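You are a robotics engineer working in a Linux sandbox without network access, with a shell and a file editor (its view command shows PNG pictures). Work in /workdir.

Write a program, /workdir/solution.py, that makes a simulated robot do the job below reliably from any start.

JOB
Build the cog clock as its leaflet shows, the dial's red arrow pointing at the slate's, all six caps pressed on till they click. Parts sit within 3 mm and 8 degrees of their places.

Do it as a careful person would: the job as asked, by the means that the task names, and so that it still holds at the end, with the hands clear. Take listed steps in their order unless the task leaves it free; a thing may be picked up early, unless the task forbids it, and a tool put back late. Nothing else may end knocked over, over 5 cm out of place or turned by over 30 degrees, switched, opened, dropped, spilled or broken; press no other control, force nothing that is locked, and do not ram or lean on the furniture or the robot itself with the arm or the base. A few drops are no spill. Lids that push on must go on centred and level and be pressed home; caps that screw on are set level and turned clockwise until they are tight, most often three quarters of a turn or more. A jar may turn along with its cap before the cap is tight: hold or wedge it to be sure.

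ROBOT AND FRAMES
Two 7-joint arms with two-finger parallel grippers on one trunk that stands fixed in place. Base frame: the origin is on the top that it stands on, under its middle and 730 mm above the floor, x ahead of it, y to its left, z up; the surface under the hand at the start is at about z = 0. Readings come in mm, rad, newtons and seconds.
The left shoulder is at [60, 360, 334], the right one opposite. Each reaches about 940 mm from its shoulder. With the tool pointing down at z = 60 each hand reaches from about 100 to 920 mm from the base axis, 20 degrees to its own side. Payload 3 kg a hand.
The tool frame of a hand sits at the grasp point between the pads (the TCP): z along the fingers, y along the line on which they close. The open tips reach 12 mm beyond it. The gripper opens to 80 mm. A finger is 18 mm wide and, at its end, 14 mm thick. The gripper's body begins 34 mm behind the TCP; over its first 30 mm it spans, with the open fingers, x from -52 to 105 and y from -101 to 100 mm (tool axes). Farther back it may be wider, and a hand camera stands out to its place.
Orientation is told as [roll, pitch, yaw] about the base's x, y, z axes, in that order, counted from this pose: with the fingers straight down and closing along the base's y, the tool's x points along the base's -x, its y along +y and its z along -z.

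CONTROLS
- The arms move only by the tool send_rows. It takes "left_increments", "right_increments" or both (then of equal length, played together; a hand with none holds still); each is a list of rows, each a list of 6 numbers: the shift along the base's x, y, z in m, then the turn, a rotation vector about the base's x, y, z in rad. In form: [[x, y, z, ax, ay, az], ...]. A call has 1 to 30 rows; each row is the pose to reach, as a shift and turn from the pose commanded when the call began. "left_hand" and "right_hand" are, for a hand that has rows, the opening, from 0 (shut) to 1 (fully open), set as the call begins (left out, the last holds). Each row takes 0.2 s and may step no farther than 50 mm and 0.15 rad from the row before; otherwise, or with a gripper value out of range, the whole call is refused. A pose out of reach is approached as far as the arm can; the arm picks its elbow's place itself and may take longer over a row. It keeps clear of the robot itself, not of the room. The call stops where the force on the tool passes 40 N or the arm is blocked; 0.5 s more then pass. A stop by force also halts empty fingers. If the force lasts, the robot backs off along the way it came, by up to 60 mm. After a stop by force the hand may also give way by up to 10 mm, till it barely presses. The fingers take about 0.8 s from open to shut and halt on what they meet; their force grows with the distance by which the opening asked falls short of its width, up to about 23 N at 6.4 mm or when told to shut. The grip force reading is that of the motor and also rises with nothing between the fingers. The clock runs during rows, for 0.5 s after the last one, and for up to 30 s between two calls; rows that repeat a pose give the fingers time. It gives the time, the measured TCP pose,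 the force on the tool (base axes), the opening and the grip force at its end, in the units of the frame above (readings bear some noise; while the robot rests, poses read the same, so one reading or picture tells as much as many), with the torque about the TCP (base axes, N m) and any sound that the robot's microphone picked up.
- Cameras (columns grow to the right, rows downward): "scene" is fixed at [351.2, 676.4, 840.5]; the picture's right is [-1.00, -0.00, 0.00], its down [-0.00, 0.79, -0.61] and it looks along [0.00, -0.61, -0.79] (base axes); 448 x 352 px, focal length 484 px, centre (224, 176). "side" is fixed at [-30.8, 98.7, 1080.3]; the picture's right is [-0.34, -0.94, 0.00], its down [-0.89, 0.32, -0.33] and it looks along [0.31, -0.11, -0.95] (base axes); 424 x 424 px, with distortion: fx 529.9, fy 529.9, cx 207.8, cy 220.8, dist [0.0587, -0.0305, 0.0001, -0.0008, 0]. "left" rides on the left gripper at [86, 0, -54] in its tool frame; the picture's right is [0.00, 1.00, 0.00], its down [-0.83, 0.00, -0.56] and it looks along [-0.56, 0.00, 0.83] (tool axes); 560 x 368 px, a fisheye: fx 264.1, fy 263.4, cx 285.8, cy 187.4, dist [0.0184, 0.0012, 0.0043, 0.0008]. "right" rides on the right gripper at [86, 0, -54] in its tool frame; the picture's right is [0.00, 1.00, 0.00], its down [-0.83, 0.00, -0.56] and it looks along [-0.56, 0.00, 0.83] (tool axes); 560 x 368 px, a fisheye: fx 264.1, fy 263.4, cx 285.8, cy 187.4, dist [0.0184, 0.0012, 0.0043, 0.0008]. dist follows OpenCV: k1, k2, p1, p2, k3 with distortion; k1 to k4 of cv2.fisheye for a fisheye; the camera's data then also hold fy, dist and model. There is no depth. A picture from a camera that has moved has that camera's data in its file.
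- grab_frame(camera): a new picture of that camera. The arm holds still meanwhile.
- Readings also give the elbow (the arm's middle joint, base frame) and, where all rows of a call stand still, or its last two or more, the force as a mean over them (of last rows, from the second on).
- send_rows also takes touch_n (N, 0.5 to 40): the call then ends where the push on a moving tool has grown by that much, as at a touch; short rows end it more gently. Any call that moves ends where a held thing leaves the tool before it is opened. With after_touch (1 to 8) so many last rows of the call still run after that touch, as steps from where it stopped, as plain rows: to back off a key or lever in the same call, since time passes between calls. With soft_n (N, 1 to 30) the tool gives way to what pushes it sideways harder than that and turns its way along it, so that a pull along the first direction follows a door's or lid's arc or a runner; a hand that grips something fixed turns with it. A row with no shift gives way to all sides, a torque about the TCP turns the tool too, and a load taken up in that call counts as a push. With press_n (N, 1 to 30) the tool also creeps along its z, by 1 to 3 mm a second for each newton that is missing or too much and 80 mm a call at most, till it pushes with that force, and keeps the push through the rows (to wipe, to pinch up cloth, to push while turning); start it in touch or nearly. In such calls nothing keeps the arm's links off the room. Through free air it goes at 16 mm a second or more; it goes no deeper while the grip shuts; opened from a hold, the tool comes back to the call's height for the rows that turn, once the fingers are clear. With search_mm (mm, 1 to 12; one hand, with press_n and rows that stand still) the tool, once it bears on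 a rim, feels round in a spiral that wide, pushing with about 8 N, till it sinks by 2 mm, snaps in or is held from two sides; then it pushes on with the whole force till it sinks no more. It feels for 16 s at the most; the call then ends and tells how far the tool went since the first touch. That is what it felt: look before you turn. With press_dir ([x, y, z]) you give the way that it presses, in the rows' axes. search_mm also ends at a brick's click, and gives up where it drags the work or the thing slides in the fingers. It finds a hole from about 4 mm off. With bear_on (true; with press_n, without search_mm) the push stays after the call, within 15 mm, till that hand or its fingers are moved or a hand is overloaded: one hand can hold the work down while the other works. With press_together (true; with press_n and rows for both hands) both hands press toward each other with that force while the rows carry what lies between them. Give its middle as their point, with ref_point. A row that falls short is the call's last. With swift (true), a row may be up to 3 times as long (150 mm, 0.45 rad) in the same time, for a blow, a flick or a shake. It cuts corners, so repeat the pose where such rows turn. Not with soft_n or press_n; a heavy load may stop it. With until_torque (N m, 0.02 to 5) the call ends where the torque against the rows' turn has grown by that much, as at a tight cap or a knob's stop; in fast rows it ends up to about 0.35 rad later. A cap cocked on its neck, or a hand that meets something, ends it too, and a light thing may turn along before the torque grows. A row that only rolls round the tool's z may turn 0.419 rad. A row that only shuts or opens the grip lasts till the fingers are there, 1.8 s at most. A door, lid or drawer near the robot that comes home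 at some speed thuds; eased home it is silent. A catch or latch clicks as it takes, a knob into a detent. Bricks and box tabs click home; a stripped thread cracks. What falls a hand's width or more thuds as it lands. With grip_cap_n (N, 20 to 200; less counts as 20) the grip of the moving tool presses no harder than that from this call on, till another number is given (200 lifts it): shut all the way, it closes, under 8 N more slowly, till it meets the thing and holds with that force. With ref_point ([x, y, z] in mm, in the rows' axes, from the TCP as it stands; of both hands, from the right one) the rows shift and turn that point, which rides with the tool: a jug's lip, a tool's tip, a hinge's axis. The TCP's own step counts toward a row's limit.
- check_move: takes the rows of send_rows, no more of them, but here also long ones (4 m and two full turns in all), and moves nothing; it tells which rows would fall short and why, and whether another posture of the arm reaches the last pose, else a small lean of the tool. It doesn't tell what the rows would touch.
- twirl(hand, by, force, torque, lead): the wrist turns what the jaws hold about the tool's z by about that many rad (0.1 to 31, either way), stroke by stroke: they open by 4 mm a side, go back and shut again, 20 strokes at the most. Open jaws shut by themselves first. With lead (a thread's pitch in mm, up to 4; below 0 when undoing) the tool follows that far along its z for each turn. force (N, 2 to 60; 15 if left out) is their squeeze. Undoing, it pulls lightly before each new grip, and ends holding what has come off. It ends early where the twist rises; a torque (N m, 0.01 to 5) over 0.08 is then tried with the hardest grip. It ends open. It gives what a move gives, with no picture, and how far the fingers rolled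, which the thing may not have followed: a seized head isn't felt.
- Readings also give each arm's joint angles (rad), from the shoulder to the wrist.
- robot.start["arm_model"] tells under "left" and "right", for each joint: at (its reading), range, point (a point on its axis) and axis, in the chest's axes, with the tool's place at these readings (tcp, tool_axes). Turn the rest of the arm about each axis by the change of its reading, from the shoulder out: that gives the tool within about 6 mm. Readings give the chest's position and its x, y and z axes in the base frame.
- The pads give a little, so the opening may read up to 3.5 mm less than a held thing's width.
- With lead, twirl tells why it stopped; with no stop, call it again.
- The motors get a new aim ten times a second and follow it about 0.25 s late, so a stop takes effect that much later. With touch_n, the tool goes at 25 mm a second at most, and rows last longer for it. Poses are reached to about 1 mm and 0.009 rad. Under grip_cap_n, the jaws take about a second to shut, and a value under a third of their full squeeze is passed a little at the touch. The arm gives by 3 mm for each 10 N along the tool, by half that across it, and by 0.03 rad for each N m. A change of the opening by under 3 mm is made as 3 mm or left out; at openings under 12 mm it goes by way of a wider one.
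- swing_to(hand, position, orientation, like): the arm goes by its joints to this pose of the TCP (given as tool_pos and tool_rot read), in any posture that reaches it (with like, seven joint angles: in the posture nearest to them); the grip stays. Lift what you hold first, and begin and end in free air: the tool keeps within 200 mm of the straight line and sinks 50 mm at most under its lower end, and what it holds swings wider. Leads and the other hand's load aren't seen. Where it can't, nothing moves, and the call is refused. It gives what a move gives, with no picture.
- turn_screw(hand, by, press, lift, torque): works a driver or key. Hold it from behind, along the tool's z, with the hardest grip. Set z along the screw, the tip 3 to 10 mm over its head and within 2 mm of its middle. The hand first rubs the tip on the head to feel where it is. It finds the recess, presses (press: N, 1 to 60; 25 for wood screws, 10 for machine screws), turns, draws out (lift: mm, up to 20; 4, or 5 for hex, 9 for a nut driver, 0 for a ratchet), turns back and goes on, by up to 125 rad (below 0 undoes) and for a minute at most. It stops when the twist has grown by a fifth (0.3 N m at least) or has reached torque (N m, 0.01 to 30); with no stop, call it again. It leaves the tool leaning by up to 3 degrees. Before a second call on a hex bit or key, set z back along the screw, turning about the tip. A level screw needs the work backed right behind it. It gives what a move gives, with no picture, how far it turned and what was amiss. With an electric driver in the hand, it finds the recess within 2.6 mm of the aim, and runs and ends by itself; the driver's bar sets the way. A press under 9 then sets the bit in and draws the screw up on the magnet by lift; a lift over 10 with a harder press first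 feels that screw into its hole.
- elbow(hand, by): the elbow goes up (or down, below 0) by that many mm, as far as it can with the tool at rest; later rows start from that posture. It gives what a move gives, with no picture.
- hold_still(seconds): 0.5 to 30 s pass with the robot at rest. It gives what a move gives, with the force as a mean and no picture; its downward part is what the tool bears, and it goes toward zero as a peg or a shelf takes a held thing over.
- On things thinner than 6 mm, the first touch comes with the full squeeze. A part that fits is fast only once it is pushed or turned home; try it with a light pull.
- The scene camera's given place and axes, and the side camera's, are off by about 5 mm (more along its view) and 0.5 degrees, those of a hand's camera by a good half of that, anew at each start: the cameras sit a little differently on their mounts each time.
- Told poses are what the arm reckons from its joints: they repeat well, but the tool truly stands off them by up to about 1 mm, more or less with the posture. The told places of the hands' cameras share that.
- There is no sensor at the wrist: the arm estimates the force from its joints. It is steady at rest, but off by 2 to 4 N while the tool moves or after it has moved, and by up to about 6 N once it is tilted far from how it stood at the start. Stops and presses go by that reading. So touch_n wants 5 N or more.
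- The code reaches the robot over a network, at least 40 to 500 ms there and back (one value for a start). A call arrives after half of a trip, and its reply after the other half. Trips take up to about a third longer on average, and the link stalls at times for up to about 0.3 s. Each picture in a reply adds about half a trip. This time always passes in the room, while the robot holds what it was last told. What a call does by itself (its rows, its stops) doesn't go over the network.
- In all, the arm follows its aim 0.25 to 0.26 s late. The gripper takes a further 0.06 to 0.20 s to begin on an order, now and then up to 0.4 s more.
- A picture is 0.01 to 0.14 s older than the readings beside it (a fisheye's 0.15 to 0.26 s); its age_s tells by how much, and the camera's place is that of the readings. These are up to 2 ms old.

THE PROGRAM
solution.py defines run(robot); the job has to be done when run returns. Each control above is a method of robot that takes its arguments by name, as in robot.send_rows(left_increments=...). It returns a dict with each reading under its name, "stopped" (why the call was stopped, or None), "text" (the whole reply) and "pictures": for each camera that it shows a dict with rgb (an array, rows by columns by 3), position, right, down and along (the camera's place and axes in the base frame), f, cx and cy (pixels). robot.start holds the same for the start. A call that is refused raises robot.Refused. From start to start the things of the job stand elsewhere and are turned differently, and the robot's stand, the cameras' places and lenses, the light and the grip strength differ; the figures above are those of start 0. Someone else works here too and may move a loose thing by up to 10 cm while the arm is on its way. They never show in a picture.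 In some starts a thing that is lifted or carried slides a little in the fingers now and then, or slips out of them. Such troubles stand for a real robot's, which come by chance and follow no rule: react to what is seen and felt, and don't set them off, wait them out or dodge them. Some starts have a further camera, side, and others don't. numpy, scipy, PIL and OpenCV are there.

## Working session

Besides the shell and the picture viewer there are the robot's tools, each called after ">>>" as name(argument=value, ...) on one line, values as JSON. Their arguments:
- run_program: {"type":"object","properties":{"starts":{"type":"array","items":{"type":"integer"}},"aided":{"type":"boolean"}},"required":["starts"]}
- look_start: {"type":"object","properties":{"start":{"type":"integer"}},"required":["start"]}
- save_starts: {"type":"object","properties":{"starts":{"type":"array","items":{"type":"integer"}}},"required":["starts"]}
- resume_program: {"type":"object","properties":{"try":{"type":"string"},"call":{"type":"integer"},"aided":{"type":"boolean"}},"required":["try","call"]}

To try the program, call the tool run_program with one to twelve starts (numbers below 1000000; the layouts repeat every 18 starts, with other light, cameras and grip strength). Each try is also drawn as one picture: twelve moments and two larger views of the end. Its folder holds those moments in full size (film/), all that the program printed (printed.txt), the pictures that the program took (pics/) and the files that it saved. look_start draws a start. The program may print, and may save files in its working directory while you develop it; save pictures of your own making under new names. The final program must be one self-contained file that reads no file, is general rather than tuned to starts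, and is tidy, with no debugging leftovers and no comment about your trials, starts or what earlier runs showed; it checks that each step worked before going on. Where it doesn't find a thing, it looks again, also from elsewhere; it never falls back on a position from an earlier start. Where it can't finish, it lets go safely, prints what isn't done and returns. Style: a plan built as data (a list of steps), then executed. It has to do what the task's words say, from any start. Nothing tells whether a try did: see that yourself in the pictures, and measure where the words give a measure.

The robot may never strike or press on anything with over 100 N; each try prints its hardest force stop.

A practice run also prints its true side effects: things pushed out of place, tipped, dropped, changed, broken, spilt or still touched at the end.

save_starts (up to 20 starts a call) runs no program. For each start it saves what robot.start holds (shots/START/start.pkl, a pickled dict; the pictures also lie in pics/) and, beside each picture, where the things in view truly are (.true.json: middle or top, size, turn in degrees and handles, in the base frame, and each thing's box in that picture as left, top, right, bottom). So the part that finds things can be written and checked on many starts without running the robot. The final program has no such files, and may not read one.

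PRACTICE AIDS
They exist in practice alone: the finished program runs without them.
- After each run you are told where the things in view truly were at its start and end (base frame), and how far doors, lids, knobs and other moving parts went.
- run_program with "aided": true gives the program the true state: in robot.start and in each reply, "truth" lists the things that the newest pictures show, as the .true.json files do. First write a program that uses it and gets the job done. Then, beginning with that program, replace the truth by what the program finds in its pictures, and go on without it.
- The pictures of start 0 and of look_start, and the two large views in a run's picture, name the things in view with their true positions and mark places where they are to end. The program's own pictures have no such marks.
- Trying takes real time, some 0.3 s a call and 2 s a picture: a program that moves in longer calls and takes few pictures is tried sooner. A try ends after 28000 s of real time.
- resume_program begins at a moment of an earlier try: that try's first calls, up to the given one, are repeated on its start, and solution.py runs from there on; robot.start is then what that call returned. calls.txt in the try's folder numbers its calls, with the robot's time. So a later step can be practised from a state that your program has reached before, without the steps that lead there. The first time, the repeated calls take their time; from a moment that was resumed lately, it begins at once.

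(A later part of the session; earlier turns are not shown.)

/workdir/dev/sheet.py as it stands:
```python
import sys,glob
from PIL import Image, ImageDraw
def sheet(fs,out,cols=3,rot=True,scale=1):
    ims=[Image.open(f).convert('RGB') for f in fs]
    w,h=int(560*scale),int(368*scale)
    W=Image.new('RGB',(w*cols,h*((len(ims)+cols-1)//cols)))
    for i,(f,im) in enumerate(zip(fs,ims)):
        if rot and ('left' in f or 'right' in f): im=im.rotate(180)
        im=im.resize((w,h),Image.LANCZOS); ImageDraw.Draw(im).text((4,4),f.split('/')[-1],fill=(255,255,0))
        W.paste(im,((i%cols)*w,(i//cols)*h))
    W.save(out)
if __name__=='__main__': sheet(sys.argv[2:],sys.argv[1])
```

```bash
cd /workdir; cat dev/truth_tab.py; python dev/truth_tab.py | head -120; cat shots/0/pics/000_scene.true.json | head -80
```

```text
import json,glob,sys
for s in range(18):
    seen={}
    for f in sorted(glob.glob(f'shots/{s}/pics/*.true.json')):
        for t in json.load(open(f))['things']:
            seen[(t['name'],tuple(t['centre']))]=t
    print('START',s,len(seen))
    for k in sorted(seen):
        t=seen[k]
        print('  %-18s'%t['name'],[int(v) for v in t['centre']],[int(v) for v in t['size']],'yaw',t['yaw'],'tilt',t['tilt'],t['foot_top_z'],{a:b for a,b in t.items() if a not in('name','centre','size','yaw','tilt','foot_top_z','box')} or '')
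START 0 16
  big brass wheel    [384, 304, 18] [75, 75, 12] yaw 28.0 tilt 0 [12.0, 24.0] 
  big steel wheel    [543, -335, 13] [69, 69, 12] yaw -148.0 tilt 12 [-3.0, 29.0] 
  clock dial         [335, -292, 18] [88, 88, 12] yaw -90.0 tilt 0 [12.0, 24.0] 
  copper wheel       [486, 318, 18] [55, 55, 12] yaw 174.0 tilt 0 [12.0, 24.0] 
  hour hand          [284, -117, 17] [15, 37, 9] yaw -49.0 tilt 0 [12.0, 21.0] 
  middle spacer      [271, 327, 22] [16, 16, 20] yaw -117.0 tilt 0 [12.0, 32.0] 
  minute hand        [185, -56, 5] [15, 48, 9] yaw 90.0 tilt 90 [-6.0, 16.0] 
  pearl cap          [195, 126, 18] [16, 16, 12] yaw -55.0 tilt 0 [12.0, 24.0] 
  pearl cap          [197, -199, 18] [16, 16, 12] yaw -54.0 tilt 0 [12.0, 24.0] 
  pearl cap          [217, 198, 18] [16, 16, 12] yaw 56.0 tilt 0 [12.0, 24.0] 
  short spacer       [205, 263, 17] [16, 16, 10] yaw -36.0 tilt 0 [12.0, 22.0] 
  short spacer       [212, 296, 17] [16, 16, 10] yaw 179.0 tilt 0 [12.0, 22.0] 
  slate plaque       [361, 34, 52] [236, 170, 80] yaw -4.0 tilt 0 [12.0, 92.0] 
  small brass wheel  [505, 210, 18] [45, 45, 12] yaw -4.0 tilt 0 [12.0, 24.0] 
  tall spacer        [155, 176, 15] [16, 16, 30] yaw -78.0 tilt 0 [0.0, 30.0] 
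  teal wheel         [423, -290, 18] [53, 53, 12] yaw 10.0 tilt 0 [12.0, 24.0] 
START 1 16
  big brass wheel    [472, 306, 18] [75, 75, 12] yaw 164.0 tilt 0 [12.0, 24.0] 
  big steel wheel    [489, -315, 18] [69, 69, 12] yaw -92.0 tilt 0 [12.0, 24.0] 
  clock dial         [335, -292, 18] [88, 88, 12] yaw -90.0 tilt 0 [12.0, 24.0] 
  copper wheel       [460, 200, 18] [55, 55, 12] yaw -90.0 tilt 0 [12.0, 24.0] 
  hour hand          [147, -41, 5] [15, 37, 9] yaw -101.0 tilt 0 [0.0, 9.0] 
  middle spacer      [227, 327, 22] [16, 16, 20] yaw -142.0 tilt 0 [12.0, 32.0] 
  minute hand        [140, 61, 5] [15, 48, 9] yaw -33.0 tilt 0 [0.0, 9.0] 
  pearl cap          [65, 158, 6] [16, 16, 12] yaw 98.0 tilt 0 [0.0, 12.0] 
  pearl cap          [143, -162, 6] [16, 16, 12] yaw 113.0 tilt 0 [0.0, 12.0] 
  pearl cap          [237, 165, 18] [16, 16, 12] yaw -90.0 tilt 0 [12.0, 24.0] 
  short spacer       [135, 211, 5] [16, 16, 10] yaw -165.0 tilt 0 [0.0, 10.0] 
  short spacer       [218, 118, 17] [16, 16, 10] yaw 50.0 tilt 0 [12.0, 22.0] 
  slate plaque       [365, 0, 52] [236, 170, 80] yaw -90.0 tilt 0 [12.0, 92.0] 
  small brass wheel  [330, 203, 18] [45, 45, 12] yaw -180.0 tilt 0 [12.0, 24.0] 
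  tall spacer        [154, 118, 15] [16, 16, 30] yaw 146.0 tilt 0 [0.0, 30.0] 
  teal wheel         [476, -168, 18] [53, 53, 12] yaw 128.0 tilt 0 [12.0, 24.0] 
START 2 16
  big brass wheel    [514, 198, 18] [75, 75, 12] yaw -81.0 tilt 0 [12.0, 24.0] 
  big steel wheel    [533, -403, 15] [69, 69, 12] yaw 64.0 tilt 15 [-3.0, 33.0] 
  clock dial         [328, -430, 18] [88, 88, 12] yaw -70.0 tilt 0 [12.0, 24.0] 
  copper wheel       [342, 214, 18] [55, 55, 12] yaw 164.0 tilt 0 [12.0, 24.0] 
  hour hand          [199, -207, 17] [15, 37, 9] yaw 150.0 tilt 0 [12.0, 21.0] 
  middle spacer      [179, 218, 12] [16, 16, 20] yaw 153.0 tilt 27 [-2.0, 26.0] 
  minute hand        [223, -440, 17] [15, 48, 9] yaw 73.0 tilt 0 [12.0, 21.0] 
  pearl cap          [79, 59, 6] [16, 16, 12] yaw 95.0 tilt 0 [0.0, 12.0] 
  pearl cap          [119, 34, 6] [16, 16, 12] yaw -37.0 tilt 0 [0.0, 12.0] 
  pearl cap          [151, -135, 6] [16, 16, 12] yaw -144.0 tilt 0 [0.0, 12.0] 
  short spacer       [191, 145, 17] [16, 16, 10] yaw 132.0 tilt 0 [12.0, 22.0] 
  short spacer       [272, 113, 17] [16, 16, 10] yaw -87.0 tilt 0 [12.0, 22.0] 
  slate plaque       [391, -102, 52] [236, 170, 80] yaw 8.0 tilt 0 [12.0, 92.0] 
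  small brass wheel  [381, 44, 18] [45, 45, 12] yaw -141.0 tilt 0 [12.0, 24.0] 
  tall spacer        [282, 197, 27] [16, 16, 30] yaw 52.0 tilt 0 [12.0, 42.0] 
  teal wheel         [486, -297, 18] [53, 53, 12] yaw 24.0 tilt 0 [12.0, 24.0] 
START 3 16
  big brass wheel    [515, 280, 18] [75, 75, 12] yaw 162.0 tilt 0 [12.0, 24.0] 
  big steel wheel    [511, -363, 18] [69, 69, 12] yaw -135.0 tilt 0 [12.0, 24.0] 
  clock dial         [327, -335, 18] [88, 88, 12] yaw -95.0 tilt 0 [12.0, 24.0] 
  copper wheel       [362, 295, 18] [55, 55, 12] yaw -66.0 tilt 0 [12.0, 24.0] 
  hour hand          [230, -52, 17] [15, 37, 9] yaw 40.0 tilt 0 [12.0, 21.0] 
  middle spacer      [305, 397, 10] [16, 16, 20] yaw 113.0 tilt 0 [0.0, 20.0] 
  minute hand        [110, -151, 5] [15, 48, 9] yaw -53.0 tilt 0 [0.0, 9.0] 
  pearl cap          [209, -200, 18] [16, 16, 12] yaw 5.0 tilt 0 [12.0, 24.0] 
  pearl cap          [237, 165, 18] [16, 16, 12] yaw -90.0 tilt 0 [12.0, 24.0] 
  pearl cap          [253, 202, 18] [16, 16, 12] yaw 15.0 tilt 0 [12.0, 24.0] 
  short spacer       [131, 146, 5] [16, 16, 10] yaw 149.0 tilt 0 [0.0, 10.0] 
  short spacer       [218, 334, 17] [16, 16, 10] yaw 16.0 tilt 0 [12.0, 22.0] 
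  slate plaque       [365, 0, 52] [236, 170, 80] yaw -90.0 tilt 0 [12.0, 92.0] 
  small brass wheel  [389, 175, 18] [45, 45, 12] yaw 67.0 tilt 0 [12.0, 24.0] 
  tall spacer        [177, 349, 15] [16, 16, 30] yaw -161.0 tilt 0 [0.0, 30.0] 
  teal wheel         [385, -180, 18] [53, 53, 12] yaw 108.0 tilt 0 [12.0, 24.0] 
START 4 16
  big brass wheel    [493, 294, 18] [75, 75, 12] yaw 175.0 tilt 0 [12.0, 24.0] 
  big steel wheel    [508, -352, 18] [69, 69, 12] yaw -54.0 tilt 0 [12.0, 24.0] 
  clock dial         [323, -334, 18] [88, 88, 12] yaw -69.0 tilt 0 [12.0, 24.0] 
  copper wheel       [386, 161, 18] [55, 55, 12] yaw -175.0 tilt 0 [12.0, 24.0] 
  hour hand          [220, -25, 17] [15, 37, 9] yaw -13.0 tilt 0 [12.0, 21.0] 
  middle spacer      [274, 406, 10] [16, 16, 20] yaw -87.0 tilt 0 [0.0, 20.0] 
  minute hand        [139, -246, 5] [15, 48, 9] yaw 73.0 tilt 0 [0.0, 9.0] 
  pearl cap          [61, 244, 6] [16, 16, 12] yaw 16.0 tilt 0 [0.0, 12.0] 
  pearl cap          [96, 170, 6] [16, 16, 12] yaw 20.0 tilt 0 [0.0, 12.0] 
  pearl cap          [207, -147, 18] [16, 16, 12] yaw 13.0 tilt 0 [12.0, 24.0] 
  short spacer       [190, 311, 17] [16, 16, 10] yaw 49.0 tilt 0 [12.0, 22.0] 
  short spacer       [279, 168, 17] [16, 16, 10] yaw -156.0 tilt 0 [12.0, 22.0] 
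  slate plaque       [424, -15, 52] [236, 170, 80] yaw -100.0 tilt 0 [12.0, 92.0] 
  small brass wheel  [387, 231, 18] [45, 45, 12] yaw -173.0 tilt 0 [12.0, 24.0] 
  tall spacer        [162, 208, 15] [16, 16, 30] yaw 131.0 tilt 0 [0.0, 30.0] 
  teal wheel         [443, -216, 18] [53, 53, 12] yaw -47.0 tilt 0 [12.0, 24.0] 
START 5 16
  big brass wheel    [425, 274, 18] [75, 75, 12] yaw 164.0 tilt 0 [12.0, 24.0] 
  big steel wheel    [510, -338, 17] [69, 69, 12] yaw 80.0 tilt 19 [-2.0, 35.0] 
  clock dial         [293, -366, 18] [88, 88, 12] yaw -169.0 tilt 0 [12.0, 24.0] 
  copper wheel       [454, 160, 18] [55, 55, 12] yaw -91.0 tilt 0 [12.0, 24.0] 
  hour hand          [138, -25, 5] [15, 37, 9] yaw -89.0 tilt 0 [0.0, 9.0] 
  middle spacer      [240, 342, 10] [16, 16, 20] yaw -160.0 tilt 0 [0.0, 20.0] 
  minute hand        [137, 34, 5] [15, 48, 9] yaw 117.0 tilt 0 [0.0, 9.0] 
  pearl cap          [181, -181, 18] [16, 16, 12] yaw -90.0 tilt 0 [12.0, 24.0] 
  pearl cap          [216, 196, 18] [16, 16, 12] yaw 137.0 tilt 0 [12.0, 24.0] 
  pearl cap          [249, 149, 18] [16, 16, 12] yaw 130.0 tilt 0 [12.0, 24.0] 
  short spacer       [260, 113, 17] [16, 16, 10] yaw 157.0 tilt 0 [12.0, 22.0] 
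  short spacer       [281, 306, 17] [16, 16, 10] yaw -166.0 tilt 0 [12.0, 22.0] 
  slate plaque       [344, -32, 52] [236, 170, 80] yaw 19.0 tilt 0 [12.0, 92.0] 
  small brass wheel  [377, 181, 18] [45, 45, 12] yaw 141.0 tilt 0 [12.0, 24.0] 
  tall spacer        [149, 239, 15] [16, 16, 30] yaw 11.0 tilt 0 [0.0, 30.0] 
  teal wheel         [343, -238, 18] [53, 53, 12] yaw 146.0 tilt 0 [12.0, 24.0] 
START 6 16
  big brass wheel    [532, 219, 15] [75, 75, 12] yaw 61.0 tilt 14 [-3.0, 34.0] 
  big steel wheel    [522, -458, 18] [69, 69, 12] yaw -172.0 tilt 21 [-2.0, 37.0] 
  clock dial         [332, -411, 18] [88, 88, 12] yaw 82.0 tilt 0 [12.0, 24.0] 
  copper wheel       [370, 199, 18] [55, 55, 12] yaw 90.0 tilt 0 [12.0, 24.0] 
  hour hand          [189, -242, 17] [15, 37, 9] yaw 147.0 tilt 0 [12.0, 21.0] 
  middle spacer      [159, 203, 10] [16, 16, 20] yaw -124.0 tilt 0 [0.0, 20.0] 
  minute hand        [213, -149, 17] [15, 48, 9] yaw 66.0 tilt 0 [12.0, 21.0] 
  pearl cap          [58, -203, 6] [16, 16, 12] yaw -124.0 tilt 0 [0.0, 12.0] 
  pearl cap          [147, 121, 6] [16, 16, 12] yaw 64.0 tilt 0 [0.0, 12.0] 
  pearl cap          [181, 85, 6] [16, 16, 12] yaw -101.0 tilt 0 [0.0, 12.0] 
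  short spacer       [208, 203, 17] [16, 16, 10] yaw 22.0 tilt 0 [12.0, 22.0] 
  short spacer       [245, 206, 17] [16, 16, 10] yaw -75.0 tilt 0 [12.0, 22.0] 
  slate plaque       [412, -117, 52] [236, 170, 80] yaw 1.0 tilt 0 [12.0, 92.0] 
  small brass wheel  [378, 127, 18] [45, 45, 12] yaw -129.0 tilt 0 [12.0, 24.0] 
  tall spacer        [297, 216, 27] [16, 16, 30] yaw -49.0 tilt 0 [12.0, 42.0] 
  teal wheel         [435, -327, 18] [53, 53, 12] yaw 56.0 tilt 0 [12.0, 24.0] 
START 7 16
{"time_s": 0.0, "things": [{"name": "slate plaque", "centre": [361.0, 34.0, 52.0], "size": [236.0, 170.0, 80.0], "yaw": -4.0, "tilt": 0, "foot_top_z": [12.0, 92.0], "box": [161, 138, 275, 209]}, {"name": "big brass wheel", "centre": [384.0, 304.0, 18.0], "size": [75.0, 75.0, 12.0], "yaw": 28.0, "tilt": 0, "foot_top_z": [12.0, 24.0], "box": [185, 270, 226, 310]}, {"name": "copper wheel", "centre": [486.0, 318.0, 18.0], "size": [55.0, 55.0, 12.0], "yaw": 174.0, "tilt": 0, "foot_top_z": [12.0, 24.0], "box": [133, 282, 165, 312]}, {"name": "short spacer", "centre": [205.0, 263.0, 17.0], "size": [16.0, 16.0, 10.0], "yaw": -36.0, "tilt": 0, "foot_top_z": [12.0, 22.0], "box": [297, 265, 306, 274]}, {"name": "big steel wheel", "centre": [543.0, -335.0, 13.0], "size": [69.0, 69.0, 12.0], "yaw": -148.0, "tilt": 12, "foot_top_z": [-3.0, 29.0], "box": [141, 54, 166, 73]}, {"name": "teal wheel", "centre": [423.0, -290.0, 18.0], "size": [53.0, 53.0, 12.0], "yaw": 10.0, "tilt": 0, "foot_top_z": [12.0, 24.0], "box": [187, 67, 208, 81]}, {"name": "short spacer", "centre": [212.0, 296.0, 17.0], "size": [16.0, 16.0, 10.0], "yaw": 179.0, "tilt": 0, "foot_top_z": [12.0, 22.0], "box": [295, 281, 304, 291]}, {"name": "small brass wheel", "centre": [505.0, 210.0, 18.0], "size": [45.0, 45.0, 12.0], "yaw": -4.0, "tilt":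 0, "foot_top_z": [12.0, 24.0], "box": [133, 233, 157, 255]}, {"name": "middle spacer", "centre": [271.0, 327.0, 22.0], "size": [16.0, 16.0, 20.0], "yaw": -117.0, "tilt": 0, "foot_top_z": [12.0, 32.0], "box": [264, 294, 273, 307]}, {"name": "tall spacer", "centre": [155.0, 176.0, 15.0], "size": [16.0, 16.0, 30.0], "yaw": -78.0, "tilt": 0, "foot_top_z": [0.0, 30.0], "box": [318, 223, 328, 238]}, {"name": "clock dial", "centre": [335.0, -292.0, 18.0], "size": [88.0, 88.0, 12.0], "yaw": -90.0, "tilt": 0, "foot_top_z": [12.0, 24.0], "box": [215, 62, 249, 86]}, {"name": "hour hand", "centre": [284.0, -117.0, 17.0], "size": [15.0, 37.0, 9.0], "yaw": -49.0, "tilt": 0, "foot_top_z": [12.0, 21.0], "box": [248, 117, 260, 127]}, {"name": "minute hand", "centre": [185.0, -56.0, 5.0], "size": [15.0, 48.0, 9.0], "yaw": 90.0, "tilt": 90, "foot_top_z": [-6.0, 16.0], "box": [295, 136, 299, 154]}, {"name": "pearl cap", "centre": [195.0, 126.0, 18.0], "size": [16.0, 16.0, 12.0], "yaw": -55.0, "tilt": 0, "foot_top_z": [12.0, 24.0], "box": [296, 205, 305, 213]}, {"name": "pearl cap", "centre": [197.0, -199.0, 18.0], "size": [16.0, 16.0, 12.0], "yaw": -54.0, "tilt": 0, "foot_top_z": [12.0, 24.0], "box": [285, 95, 291, 102]}, {"name": "pearl cap", "centre": [217.0, 198.0, 18.0], "size": [16.0, 16.0, 12.0], "yaw": 56.0, "tilt": 0, "foot_top_z": [12.0, 24.0], "box": [288, 235, 297, 244]}]}
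```

```bash
cd /workdir; python dev/truth_tab.py | tail -n +120 | cut -c1-110 | sed 's/  */ /g' | grep -E "START|tilt [1-9]|slate|hand|cap" ; python dev/sheet.py view/s0.png runs/009_start0/pics/*left.png runs/009_start0/pics/*right.png; ls runs/009_start0/pics runs/009_start0
```

```text
START 7 16
 hour hand [238, -312, 17] [15, 37, 9] yaw 123.0 tilt 0 [12.0, 21.0] 
 minute hand [237, 22, 17] [15, 48, 9] yaw 136.0 tilt 0 [12.0, 21.0] 
 pearl cap [160, 255, 6] [16, 16, 12] yaw 13.0 tilt 180 [0.0, 12.0] 
 pearl cap [183, -157, 18] [16, 16, 12] yaw 57.0 tilt 0 [12.0, 24.0] 
 pearl cap [217, 214, 18] [16, 16, 12] yaw 84.0 tilt 0 [12.0, 24.0] 
 slate plaque [357, -22, 52] [236, 170, 80] yaw -91.0 tilt 0 [12.0, 92.0] 
 tall spacer [324, 373, 8] [16, 16, 30] yaw -12.0 tilt 90 [-2.0, 17.0] 
START 8 16
 hour hand [33, -218, 5] [15, 37, 9] yaw 47.0 tilt 0 [0.0, 9.0] 
 minute hand [181, 72, 17] [15, 48, 9] yaw 127.0 tilt 0 [12.0, 21.0] 
 pearl cap [5, 236, 6] [16, 16, 12] yaw 105.0 tilt 0 [0.0, 12.0] 
 pearl cap [37, 198, 6] [16, 16, 12] yaw 49.0 tilt 0 [0.0, 12.0] 
 pearl cap [173, -56, 18] [16, 16, 12] yaw 117.0 tilt 0 [12.0, 24.0] 
 slate plaque [371, 19, 52] [236, 170, 80] yaw -88.0 tilt 0 [12.0, 92.0] 
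START 9 16
 hour hand [112, 46, 5] [15, 37, 9] yaw -128.0 tilt 180 [0.0, 9.0] 
 minute hand [173, -52, 17] [15, 48, 9] yaw -167.0 tilt 0 [12.0, 21.0] 
 pearl cap [-29, 111, 6] [16, 16, 12] yaw -106.0 tilt 0 [0.0, 12.0] 
 pearl cap [63, 159, 6] [16, 16, 12] yaw -140.0 tilt 0 [0.0, 12.0] 
 pearl cap [187, -144, 18] [16, 16, 12] yaw 114.0 tilt 0 [12.0, 24.0] 
 slate plaque [315, 0, 52] [236, 170, 80] yaw -90.0 tilt 0 [12.0, 92.0] 
START 10 16
 big steel wheel [523, -344, 17] [69, 69, 12] yaw -45.0 tilt 20 [-5.0, 40.0] 
 hour hand [237, 97, 17] [15, 37, 9] yaw -40.0 tilt 0 [12.0, 21.0] 
 minute hand [136, -55, 5] [15, 48, 9] yaw 127.0 tilt 0 [0.0, 9.0] 
 pearl cap [125, 136, 6] [16, 16, 12] yaw -97.0 tilt 0 [0.0, 12.0] 
 pearl cap [205, -188, 18] [16, 16, 12] yaw 77.0 tilt 0 [12.0, 24.0] 
 pearl cap [260, 231, 18] [16, 16, 12] yaw 53.0 tilt 0 [12.0, 24.0] 
 short spacer [182, 313, 8] [16, 16, 10] yaw 94.0 tilt 90 [-2.0, 17.0] 
 slate plaque [397, -93, 52] [236, 170, 80] yaw 12.0 tilt 0 [12.0, 92.0] 
START 11 16
 hour hand [203, -316, 17] [15, 37, 9] yaw -130.0 tilt 0 [12.0, 21.0] 
 minute hand [205, -53, 17] [15, 48, 9] yaw -67.0 tilt 0 [12.0, 21.0] 
 pearl cap [181, -173, 6] [16, 16, 12] yaw 175.0 tilt 0 [0.0, 12.0] 
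 pearl cap [220, 125, 18] [16, 16, 12] yaw 61.0 tilt 0 [12.0, 24.0] 
 pearl cap [263, 193, 18] [16, 16, 12] yaw 103.0 tilt 0 [12.0, 24.0] 
 slate plaque [365, 0, 52] [236, 170, 80] yaw -90.0 tilt 0 [12.0, 92.0] 
START 12 16
 big brass wheel [530, 214, 16] [75, 75, 12] yaw -177.0 tilt 15 [0.0, 32.0] 
 big steel wheel [551, -424, 12] [69, 69, 12] yaw -35.0 tilt 11 [-2.0, 27.0] 
 hour hand [213, -65, 17] [15, 37, 9] yaw 23.0 tilt 0 [12.0, 21.0] 
 minute hand [242, -121, 17] [15, 48, 9] yaw -40.0 tilt 0 [12.0, 21.0] 
 pearl cap [106, 35, 6] [16, 16, 12] yaw 135.0 tilt 0 [0.0, 12.0] 
 pearl cap [202, -191, 18] [16, 16, 12] yaw -88.0 tilt 0 [12.0, 24.0] 
 pearl cap [251, 107, 18] [16, 16, 12] yaw 84.0 tilt 0 [12.0, 24.0] 
 slate plaque [365, -100, 52] [236, 170, 80] yaw -90.0 tilt 0 [12.0, 92.0] 
START 13 16
 hour hand [146, -427, 5] [15, 37, 9] yaw 83.0 tilt 0 [0.0, 9.0] 
 minute hand [263, -500, 5] [15, 48, 9] yaw 146.0 tilt 0 [0.0, 9.0] 
 pearl cap [156, -177, 6] [16, 16, 12] yaw -134.0 tilt 180 [0.0, 12.0] 
 pearl cap [181, 34, 6] [16, 16, 12] yaw 72.0 tilt 0 [0.0, 12.0] 
 pearl cap [239, 175, 18] [16, 16, 12] yaw 159.0 tilt 0 [12.0, 24.0] 
 slate plaque [371, -111, 52] [236, 170, 80] yaw -159.0 tilt 0 [12.0, 92.0] 
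 tall spacer [257, 304, 8] [16, 16, 30] yaw -4.0 tilt 90 [-3.0, 19.0] 
START 14 16
 hour hand [187, -69, 16] [15, 37, 9] yaw -89.0 tilt 43 [0.0, 32.0] 
 minute hand [326, -467, 5] [15, 48, 9] yaw 172.0 tilt 0 [0.0, 9.0] 
 pearl cap [204, -168, 18] [16, 16, 12] yaw 23.0 tilt 0 [12.0, 24.0] 
 pearl cap [226, 61, 18] [16, 16, 12] yaw 10.0 tilt 0 [12.0, 24.0] 
 pearl cap [227, 132, 18] [16, 16, 12] yaw -58.0 tilt 0 [12.0, 24.0] 
 short spacer [177, 210, 8] [16, 16, 10] yaw -88.0 tilt 90 [-2.0, 17.0] 
 slate plaque [365, -50, 52] [236, 170, 80] yaw -90.0 tilt 0 [12.0, 92.0] 
 tall spacer [164, 300, 8] [16, 16, 30] yaw 88.0 tilt 90 [-3.0, 19.0] 
START 15 16
 hour hand [195, -309, 17] [15, 37, 9] yaw 113.0 tilt 0 [12.0, 21.0] 
 minute hand [98, -118, 5] [15, 48, 9] yaw 149.0 tilt 0 [0.0, 9.0] 
 pearl cap [197, -175, 18] [16, 16, 12] yaw -68.0 tilt 0 [12.0, 24.0] 
 pearl cap [200, 152, 18] [16, 16, 12] yaw 175.0 tilt 0 [12.0, 24.0] 
 pearl cap [254, 245, 18] [16, 16, 12] yaw 73.0 tilt 0 [12.0, 24.0] 
 short spacer [282, 384, 8] [16, 16, 10] yaw -179.0 tilt 90 [-2.0, 17.0] 
 slate plaque [375, 34, 52] [236, 170, 80] yaw -172.0 tilt 0 [12.0, 92.0] 
START 16 16
 big brass wheel [525, 315, 17] [75, 75, 12] yaw 86.0 tilt 17 [-1.0, 34.0] 
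 hour hand [118, -21, 5] [15, 37, 9] yaw 128.0 tilt 0 [0.0, 9.0] 
 minute hand [99, -118, 5] [15, 48, 9] yaw 168.0 tilt 0 [0.0, 9.0] 
 pearl cap [173, -138, 6] [16, 16, 12] yaw 169.0 tilt 180 [0.0, 12.0] 
 pearl cap [203, 186, 18] [16, 16, 12] yaw -170.0 tilt 0 [12.0, 24.0] 
 pearl cap [237, 220, 18] [16, 16, 12] yaw -90.0 tilt 0 [12.0, 24.0] 
 slate plaque [365, 0, 52] [236, 170, 80] yaw -90.0 tilt 0 [12.0, 92.0] 
START 17 16
 hour hand [173, -379, 17] [15, 37, 9] yaw 37.0 tilt 0 [12.0, 21.0] 
 minute hand [153, -52, 17] [15, 48, 9] yaw 122.0 tilt 0 [12.0, 21.0] 
 pearl cap [96, 77, 6] [16, 16, 12] yaw 122.0 tilt 0 [0.0, 12.0] 
 pearl cap [120, -222, 6] [16, 16, 12] yaw -175.0 tilt 0 [0.0, 12.0] 
 pearl cap [149, 190, 18] [16, 16, 12] yaw -31.0 tilt 0 [12.0, 24.0] 
 slate plaque [315, -50, 52] [236, 170, 80] yaw -90.0 tilt 0 [12.0, 92.0] 
runs/009_start0:
calls.txt
film
film.png
pics
printed.txt
solution.py

runs/009_start0/pics:
000_left.json
000_left.png
000_right.json
000_right.png
000_scene.json
000_scene.png
000_side.json
000_side.png
004_left.json
004_left.png
007_left.json
007_left.png
009_left.json
009_left.png
012_left.json
012_left.png
017_right.json
017_right.png
019_right.json
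019_right.png
022_right.json
022_right.png
024_right.json
024_right.png
027_right.json
027_right.png
```

View /workdir/view/s0.png

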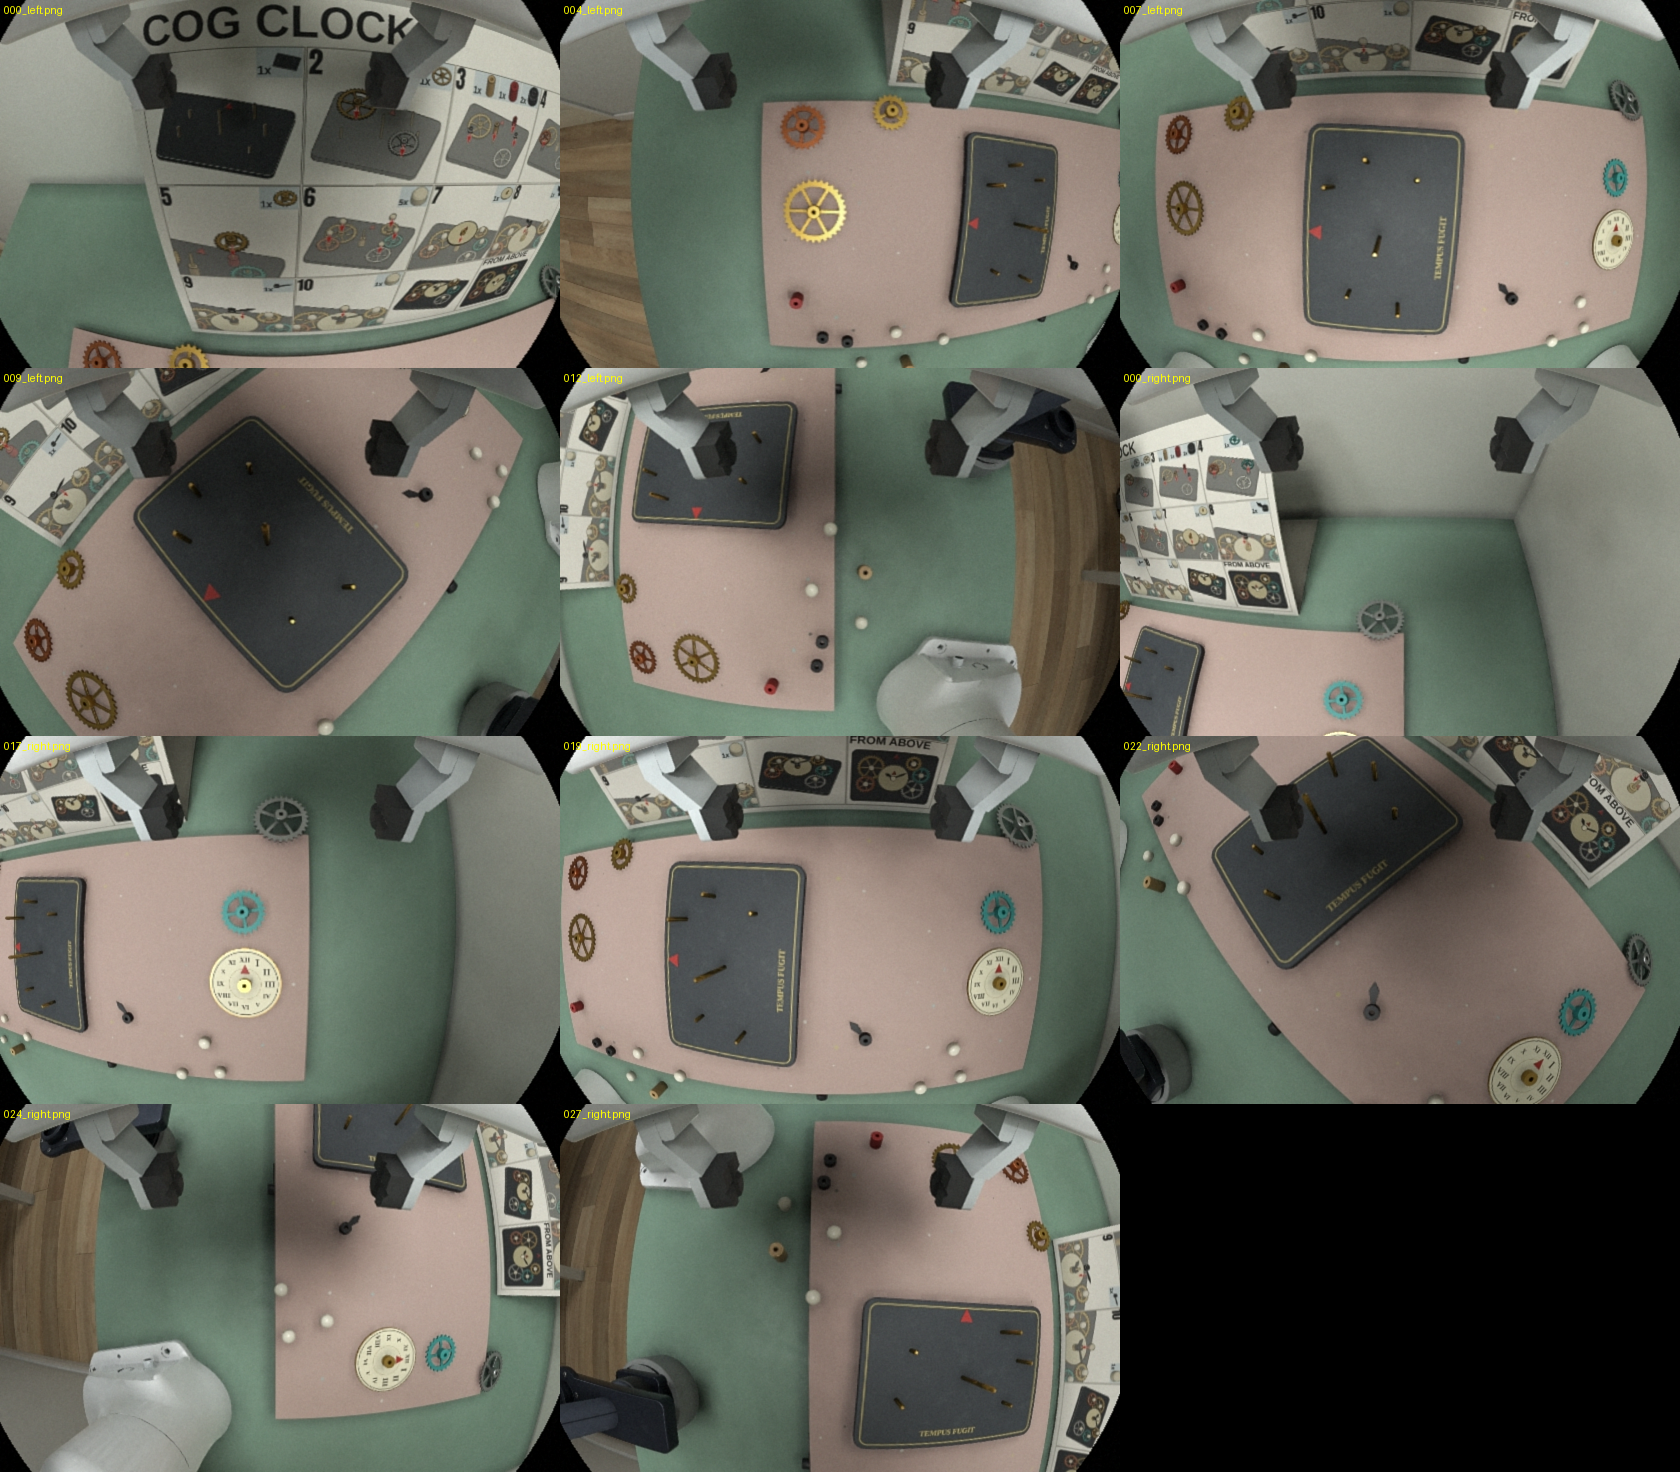

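```bash
cd /workdir; ls runs/006_start9/pics runs/007_start1/pics runs/004_start1/pics| grep png | tr '\n' ' '; python dev/sheet.py view/s1.png $(ls runs/006_start9/pics/*.png | grep -v 000_ | head -12); cat dev/sheet.py; cat dev/ba_slate.py
```

```text
000_left.png 000_right.png 000_scene.png 000_side.png 005_left.png 007_left.png 009_left.png 012_left.png 014_left.png 016_left.png 019_left.png 021_left.png 023_left.png 026_left.png 028_left.png 030_left.png 000_left.png 000_right.png 000_scene.png 000_side.png 003_left.png 006_left.png 009_left.png 012_left.png 015_left.png 018_left.png 024_right.png 026_right.png 030_right.png 032_right.png 038_right.png 040_right.png 045_right.png 048_right.png 052_right.png 054_right.png 057_right.png 059_right.png 061_right.png 064_right.png 066_right.png 068_right.png 000_left.png 000_right.png 000_scene.png 000_side.png 022_left.png 024_left.png 026_left.png 032_left.png 034_left.png 037_left.png 039_left.png 041_left.png 044_left.png 049_left.png 051_left.png 053_left.png 059_left.png 061_left.png 064_left.png 066_left.png 068_left.png import sys,glob
from PIL import Image, ImageDraw
def sheet(fs,out,cols=3,rot=True,scale=1):
    ims=[Image.open(f).convert('RGB') for f in fs]
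    w,h=int(560*scale),int(368*scale)
    W=Image.new('RGB',(w*cols,h*((len(ims)+cols-1)//cols)))
    for i,(f,im) in enumerate(zip(fs,ims)):
        if rot and ('left' in f or 'right' in f): im=im.rotate(180)
        im=im.resize((w,h),Image.LANCZOS); ImageDraw.Draw(im).text((4,4),f.split('/')[-1],fill=(255,255,0))
        W.paste(im,((i%cols)*w,(i//cols)*h))
    W.save(out)
if __name__=='__main__': sheet(sys.argv[2:],sys.argv[1])
import sys,glob; sys.path.insert(0,'dev')
from geo import *
from scipy.optimize import least_squares
from scipy.ndimage import map_coordinates, gaussian_filter1d
import copy
def moved(c,x):
    k=copy.copy(c); k.pos=c.pos+x[:3]@c.R; k.R=Rot.from_rotvec(x[3:]).as_matrix().T@c.R; return k
def model(m):
    a,b=m[0],m[1]; pins=m[2:14].reshape(6,2); H=[70,20,30,20,30,40]
    P=[];T=[];K=[]
    for s in(-1,1):
        for u in np.arange(-98,99,4.):
            if s==1 and abs(u)<6: continue
            P.append([u,s*b,0]);T.append([1,0,0]);K.append(0)
        for v in np.arange(-66,67,4.): P.append([s*a,v,0]);T.append([0,1,0]);K.append(0)
    for i,(p,h) in enumerate(zip(pins,H)):
        for z in np.arange(4,h-4,2.): P.append([p[0],p[1],z]);T.append([0,0,1]);K.append(1+i)
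    return np.array(P,float),np.array(T,float),np.array(K)
def ridge(c,P,T,R):
    im=c.rgb.astype(np.float32); Y=(im[...,0]+im[...,1])/2-im[...,2]*1.0
    p=c.proj(P); t=c.proj(P+T)-p; l=np.linalg.norm(t,axis=1); t/=l[:,None]; n=np.stack([-t[:,1],t[:,0]],1)
    s=np.arange(-R-6,R+6.01,0.25)
    prof=sum(map_coordinates(Y,(p[:,None]+n[:,None]*s[None,:,None]+t[:,None]*k).transpose(2,0,1)[::-1],order=1,mode='nearest') for k in(-1,0,1))/3
    w=264/np.linalg.norm(P-c.pos,axis=1)
    r=-gaussian_filter1d(prof,7,order=2,axis=1)[:,24:-24]; s=s[24:-24]
    i=np.clip(r.argmax(1),1,len(s)-2); k=np.arange(len(P)); y0,y1,y2=r[k,i-1],r[k,i],r[k,i+1]
    off=s[i]+0.25*np.clip((y0-y2)/(2*(y0-2*y1+y2)-1e-9),-1,1)
    ok=(y1>0.03)&(p[:,0]>8)&(p[:,0]<552)&(p[:,1]>6)&(p[:,1]<255)&(np.hypot(p[:,0]-c.cx,p[:,1]-c.cy)<275)&(l>0.35)
    return p+n*off[:,None],n,ok
if __name__=='__main__':
    d='runs/006_start9/pics/'
    cams=[load(d+n+'_right') for n in '052 054 057 059 061 064 066 068'.split()]
    S=np.array([[0,1,0],[-1,0,0],[0,0,1.]]); O=np.array([315,0,22.])
    m=np.array([112,79,0,0,-64,30,-76,-24,62,-34,78,17,50,52.]); X=np.zeros((len(cams),6))
    for R in(7,4,2,2):
        P,T,K=model(m); obs=[ridge(moved(c,x),P@S.T+O,T@S.T,R) for c,x in zip(cams,X)]
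        def res(z):
            mm=np.r_[112,z[:13]]; P,_,_=model(mm); out=[]
            for c,x,(q,n,ok) in zip(cams,z[13:].reshape(-1,6),obs):
                out.append((((moved(c,x).proj(P@S.T+O)-q)*n).sum(1))[ok])
            return np.concatenate(out)
        r=least_squares(res,np.r_[m[1:],X.ravel()],loss='cauchy',f_scale=0.3,x_scale=np.r_[np.ones(13),np.tile([1,1,1,.005,.005,.005],len(cams))])
        m=np.r_[112,r.x[:13]]; X=r.x[13:].reshape(-1,6); print(R,len(r.fun),np.median(abs(r.fun)),m.round(2))
    np.set_printoptions(suppress=True); print(np.c_[X[:,:3].round(2),np.degrees(X[:,3:]).round(2)])
    true=[moved(c,x) for c,x in zip(cams,X)]
    def res2(z):
        out=[]
        for c,t in zip(cams,true):
            k=moved(c,z[:6]); Rz=Rot.from_rotvec(z[9:12]).as_matrix()
            out.append(np.r_[Rz@((t.pos-O)*z[12])+O+z[6:9]-k.pos, 200*Rot.from_matrix(Rz@t.R.T@k.R).as_rotvec()])
        return np.concatenate(out)
    r=least_squares(res2,np.r_[np.zeros(12),1]); print(r.x.round(4)); print(r.fun.reshape(-1,6).round(2))
    save('view/a.png',rect(true[2],O,[0,-1,0],[-1,0,0],(-125,125),(-92,92),s=6,gain=0.6))
```

View /workdir/view/s1.png

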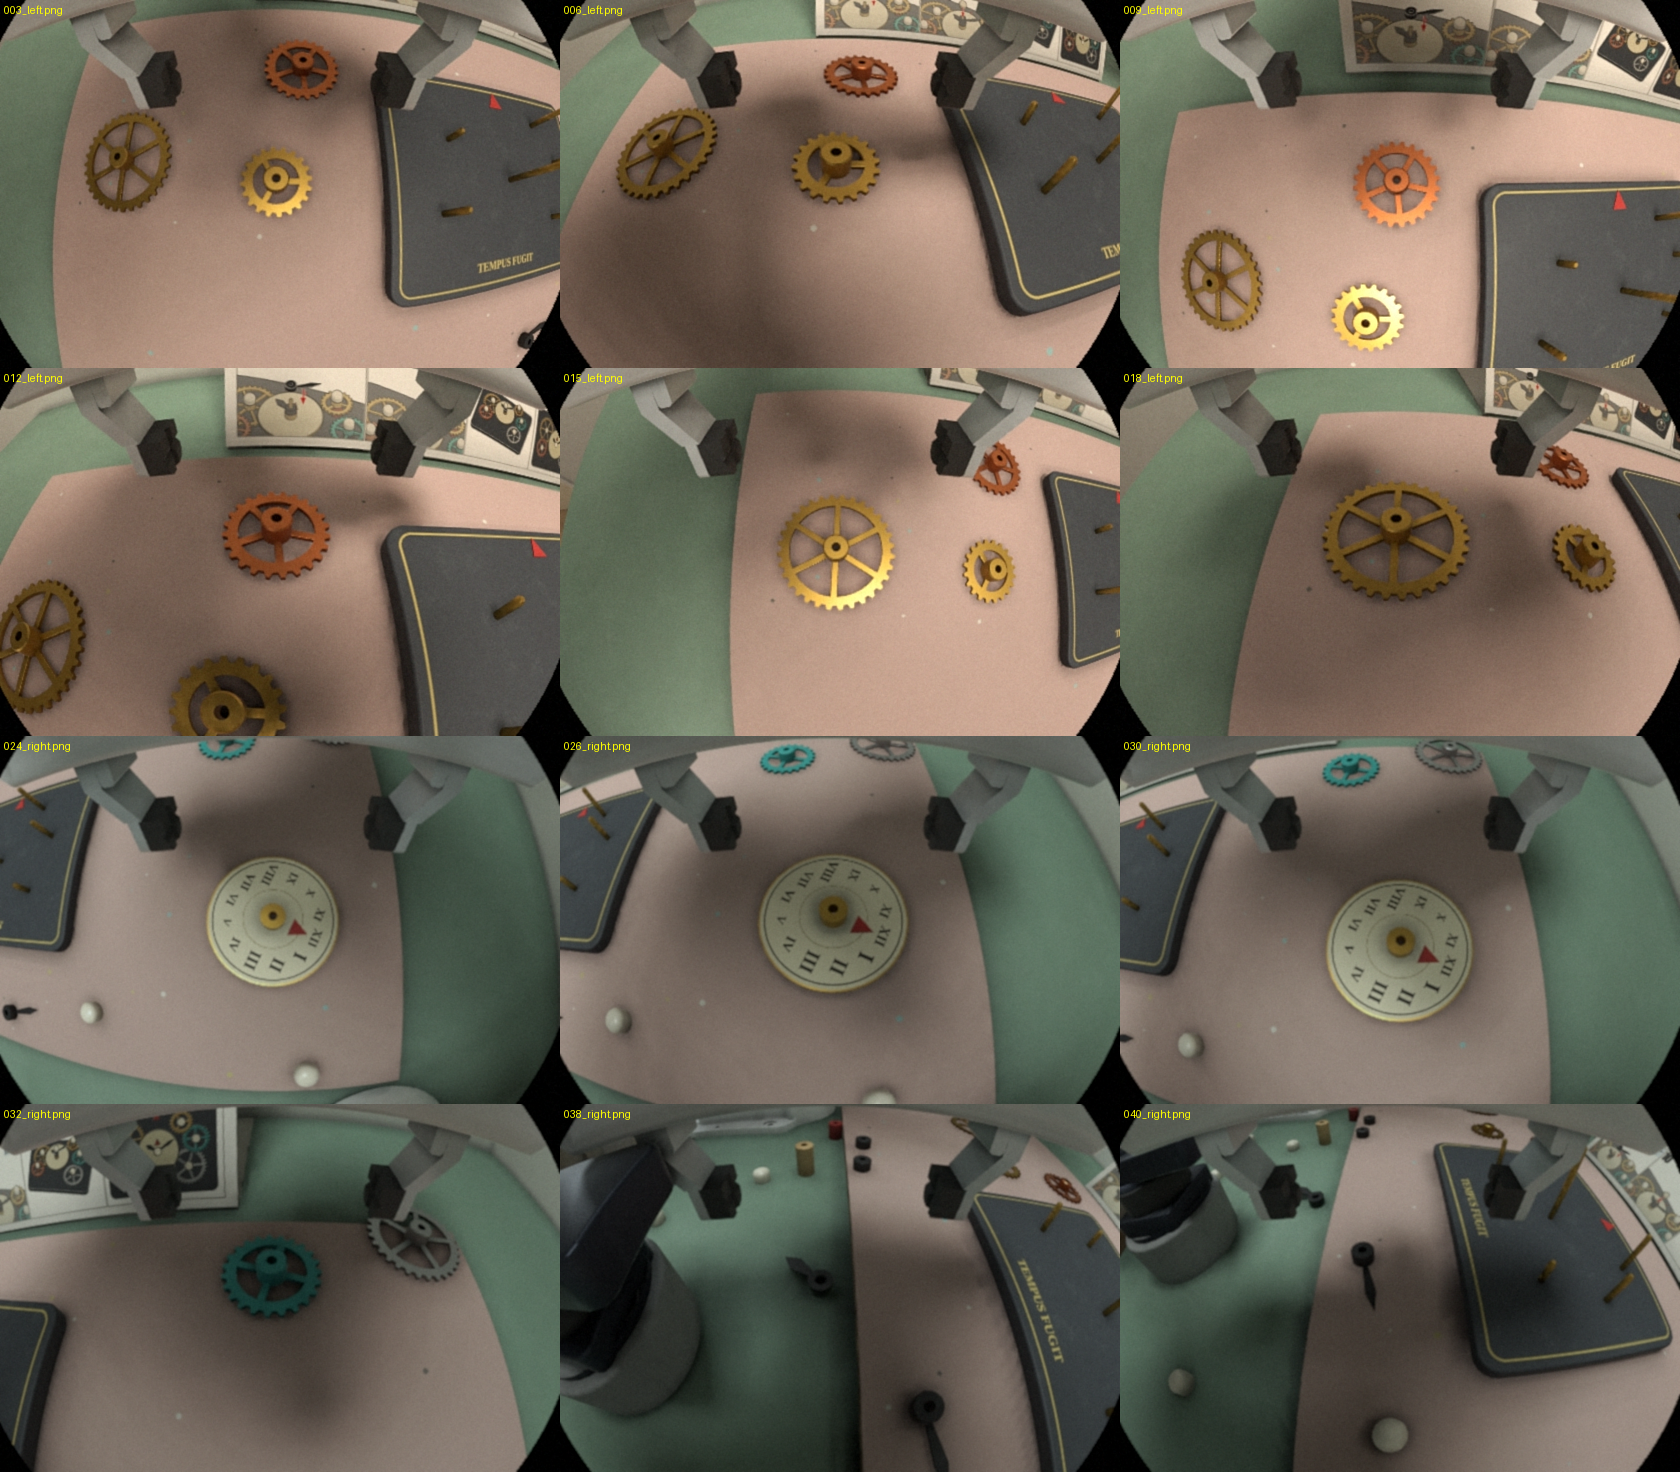

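```bash
cd /workdir; python dev/sheet.py view/s1.png $(ls runs/007_start1/pics/*.png | grep -v 000_ | sed -n '1,2p;4,5p;7,9p;11,14p;17p'); cat runs/007_start1/calls.txt | cut -c1-200 | head -80
```

```text
1 2.7 s send_rows
2 3.9 s send_rows
3 5.1 s send_rows
4 6.3 s send_rows
5 7.5 s send_rows
6 8.7 s send_rows
7 9.9 s send_rows
8 11.1 s send_rows
9 12.3 s send_rows
10 13.5 s send_rows
11 14.7 s send_rows
12 16.0 s send_rows
13 17.2 s send_rows
14 18.4 s send_rows
15 19.6 s send_rows
16 21.0 s send_rows
17 22.2 s send_rows
18 22.5 s grab_frame
19 25.1 s send_rows
20 25.4 s grab_frame
21 27.1 s send_rows
22 27.4 s grab_frame
23 30.6 s send_rows
24 31.9 s send_rows
25 33.1 s send_rows
26 33.4 s grab_frame
27 35.8 s send_rows
28 36.1 s grab_frame
29 42.1 s send_rows
30 42.4 s grab_frame
31 43.7 s send_rows
32 44.0 s grab_frame
33 46.3 s send_rows
34 46.6 s grab_frame
35 48.2 s send_rows
36 48.5 s grab_frame
37 51.3 s send_rows
38 52.9 s send_rows
39 54.1 s send_rows
40 54.4 s grab_frame
41 57.0 s send_rows
42 57.3 s grab_frame
43 59.1 s send_rows
44 59.4 s grab_frame
45 62.2 s send_rows
46 63.6 s send_rows
47 64.8 s send_rows
48 65.2 s grab_frame
49 67.5 s send_rows
50 67.8 s grab_frame
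51 74.5 s send_rows
52 74.8 s grab_frame
53 77.0 s send_rows
54 77.3 s grab_frame
55 78.8 s send_rows
56 79.1 s grab_frame
```

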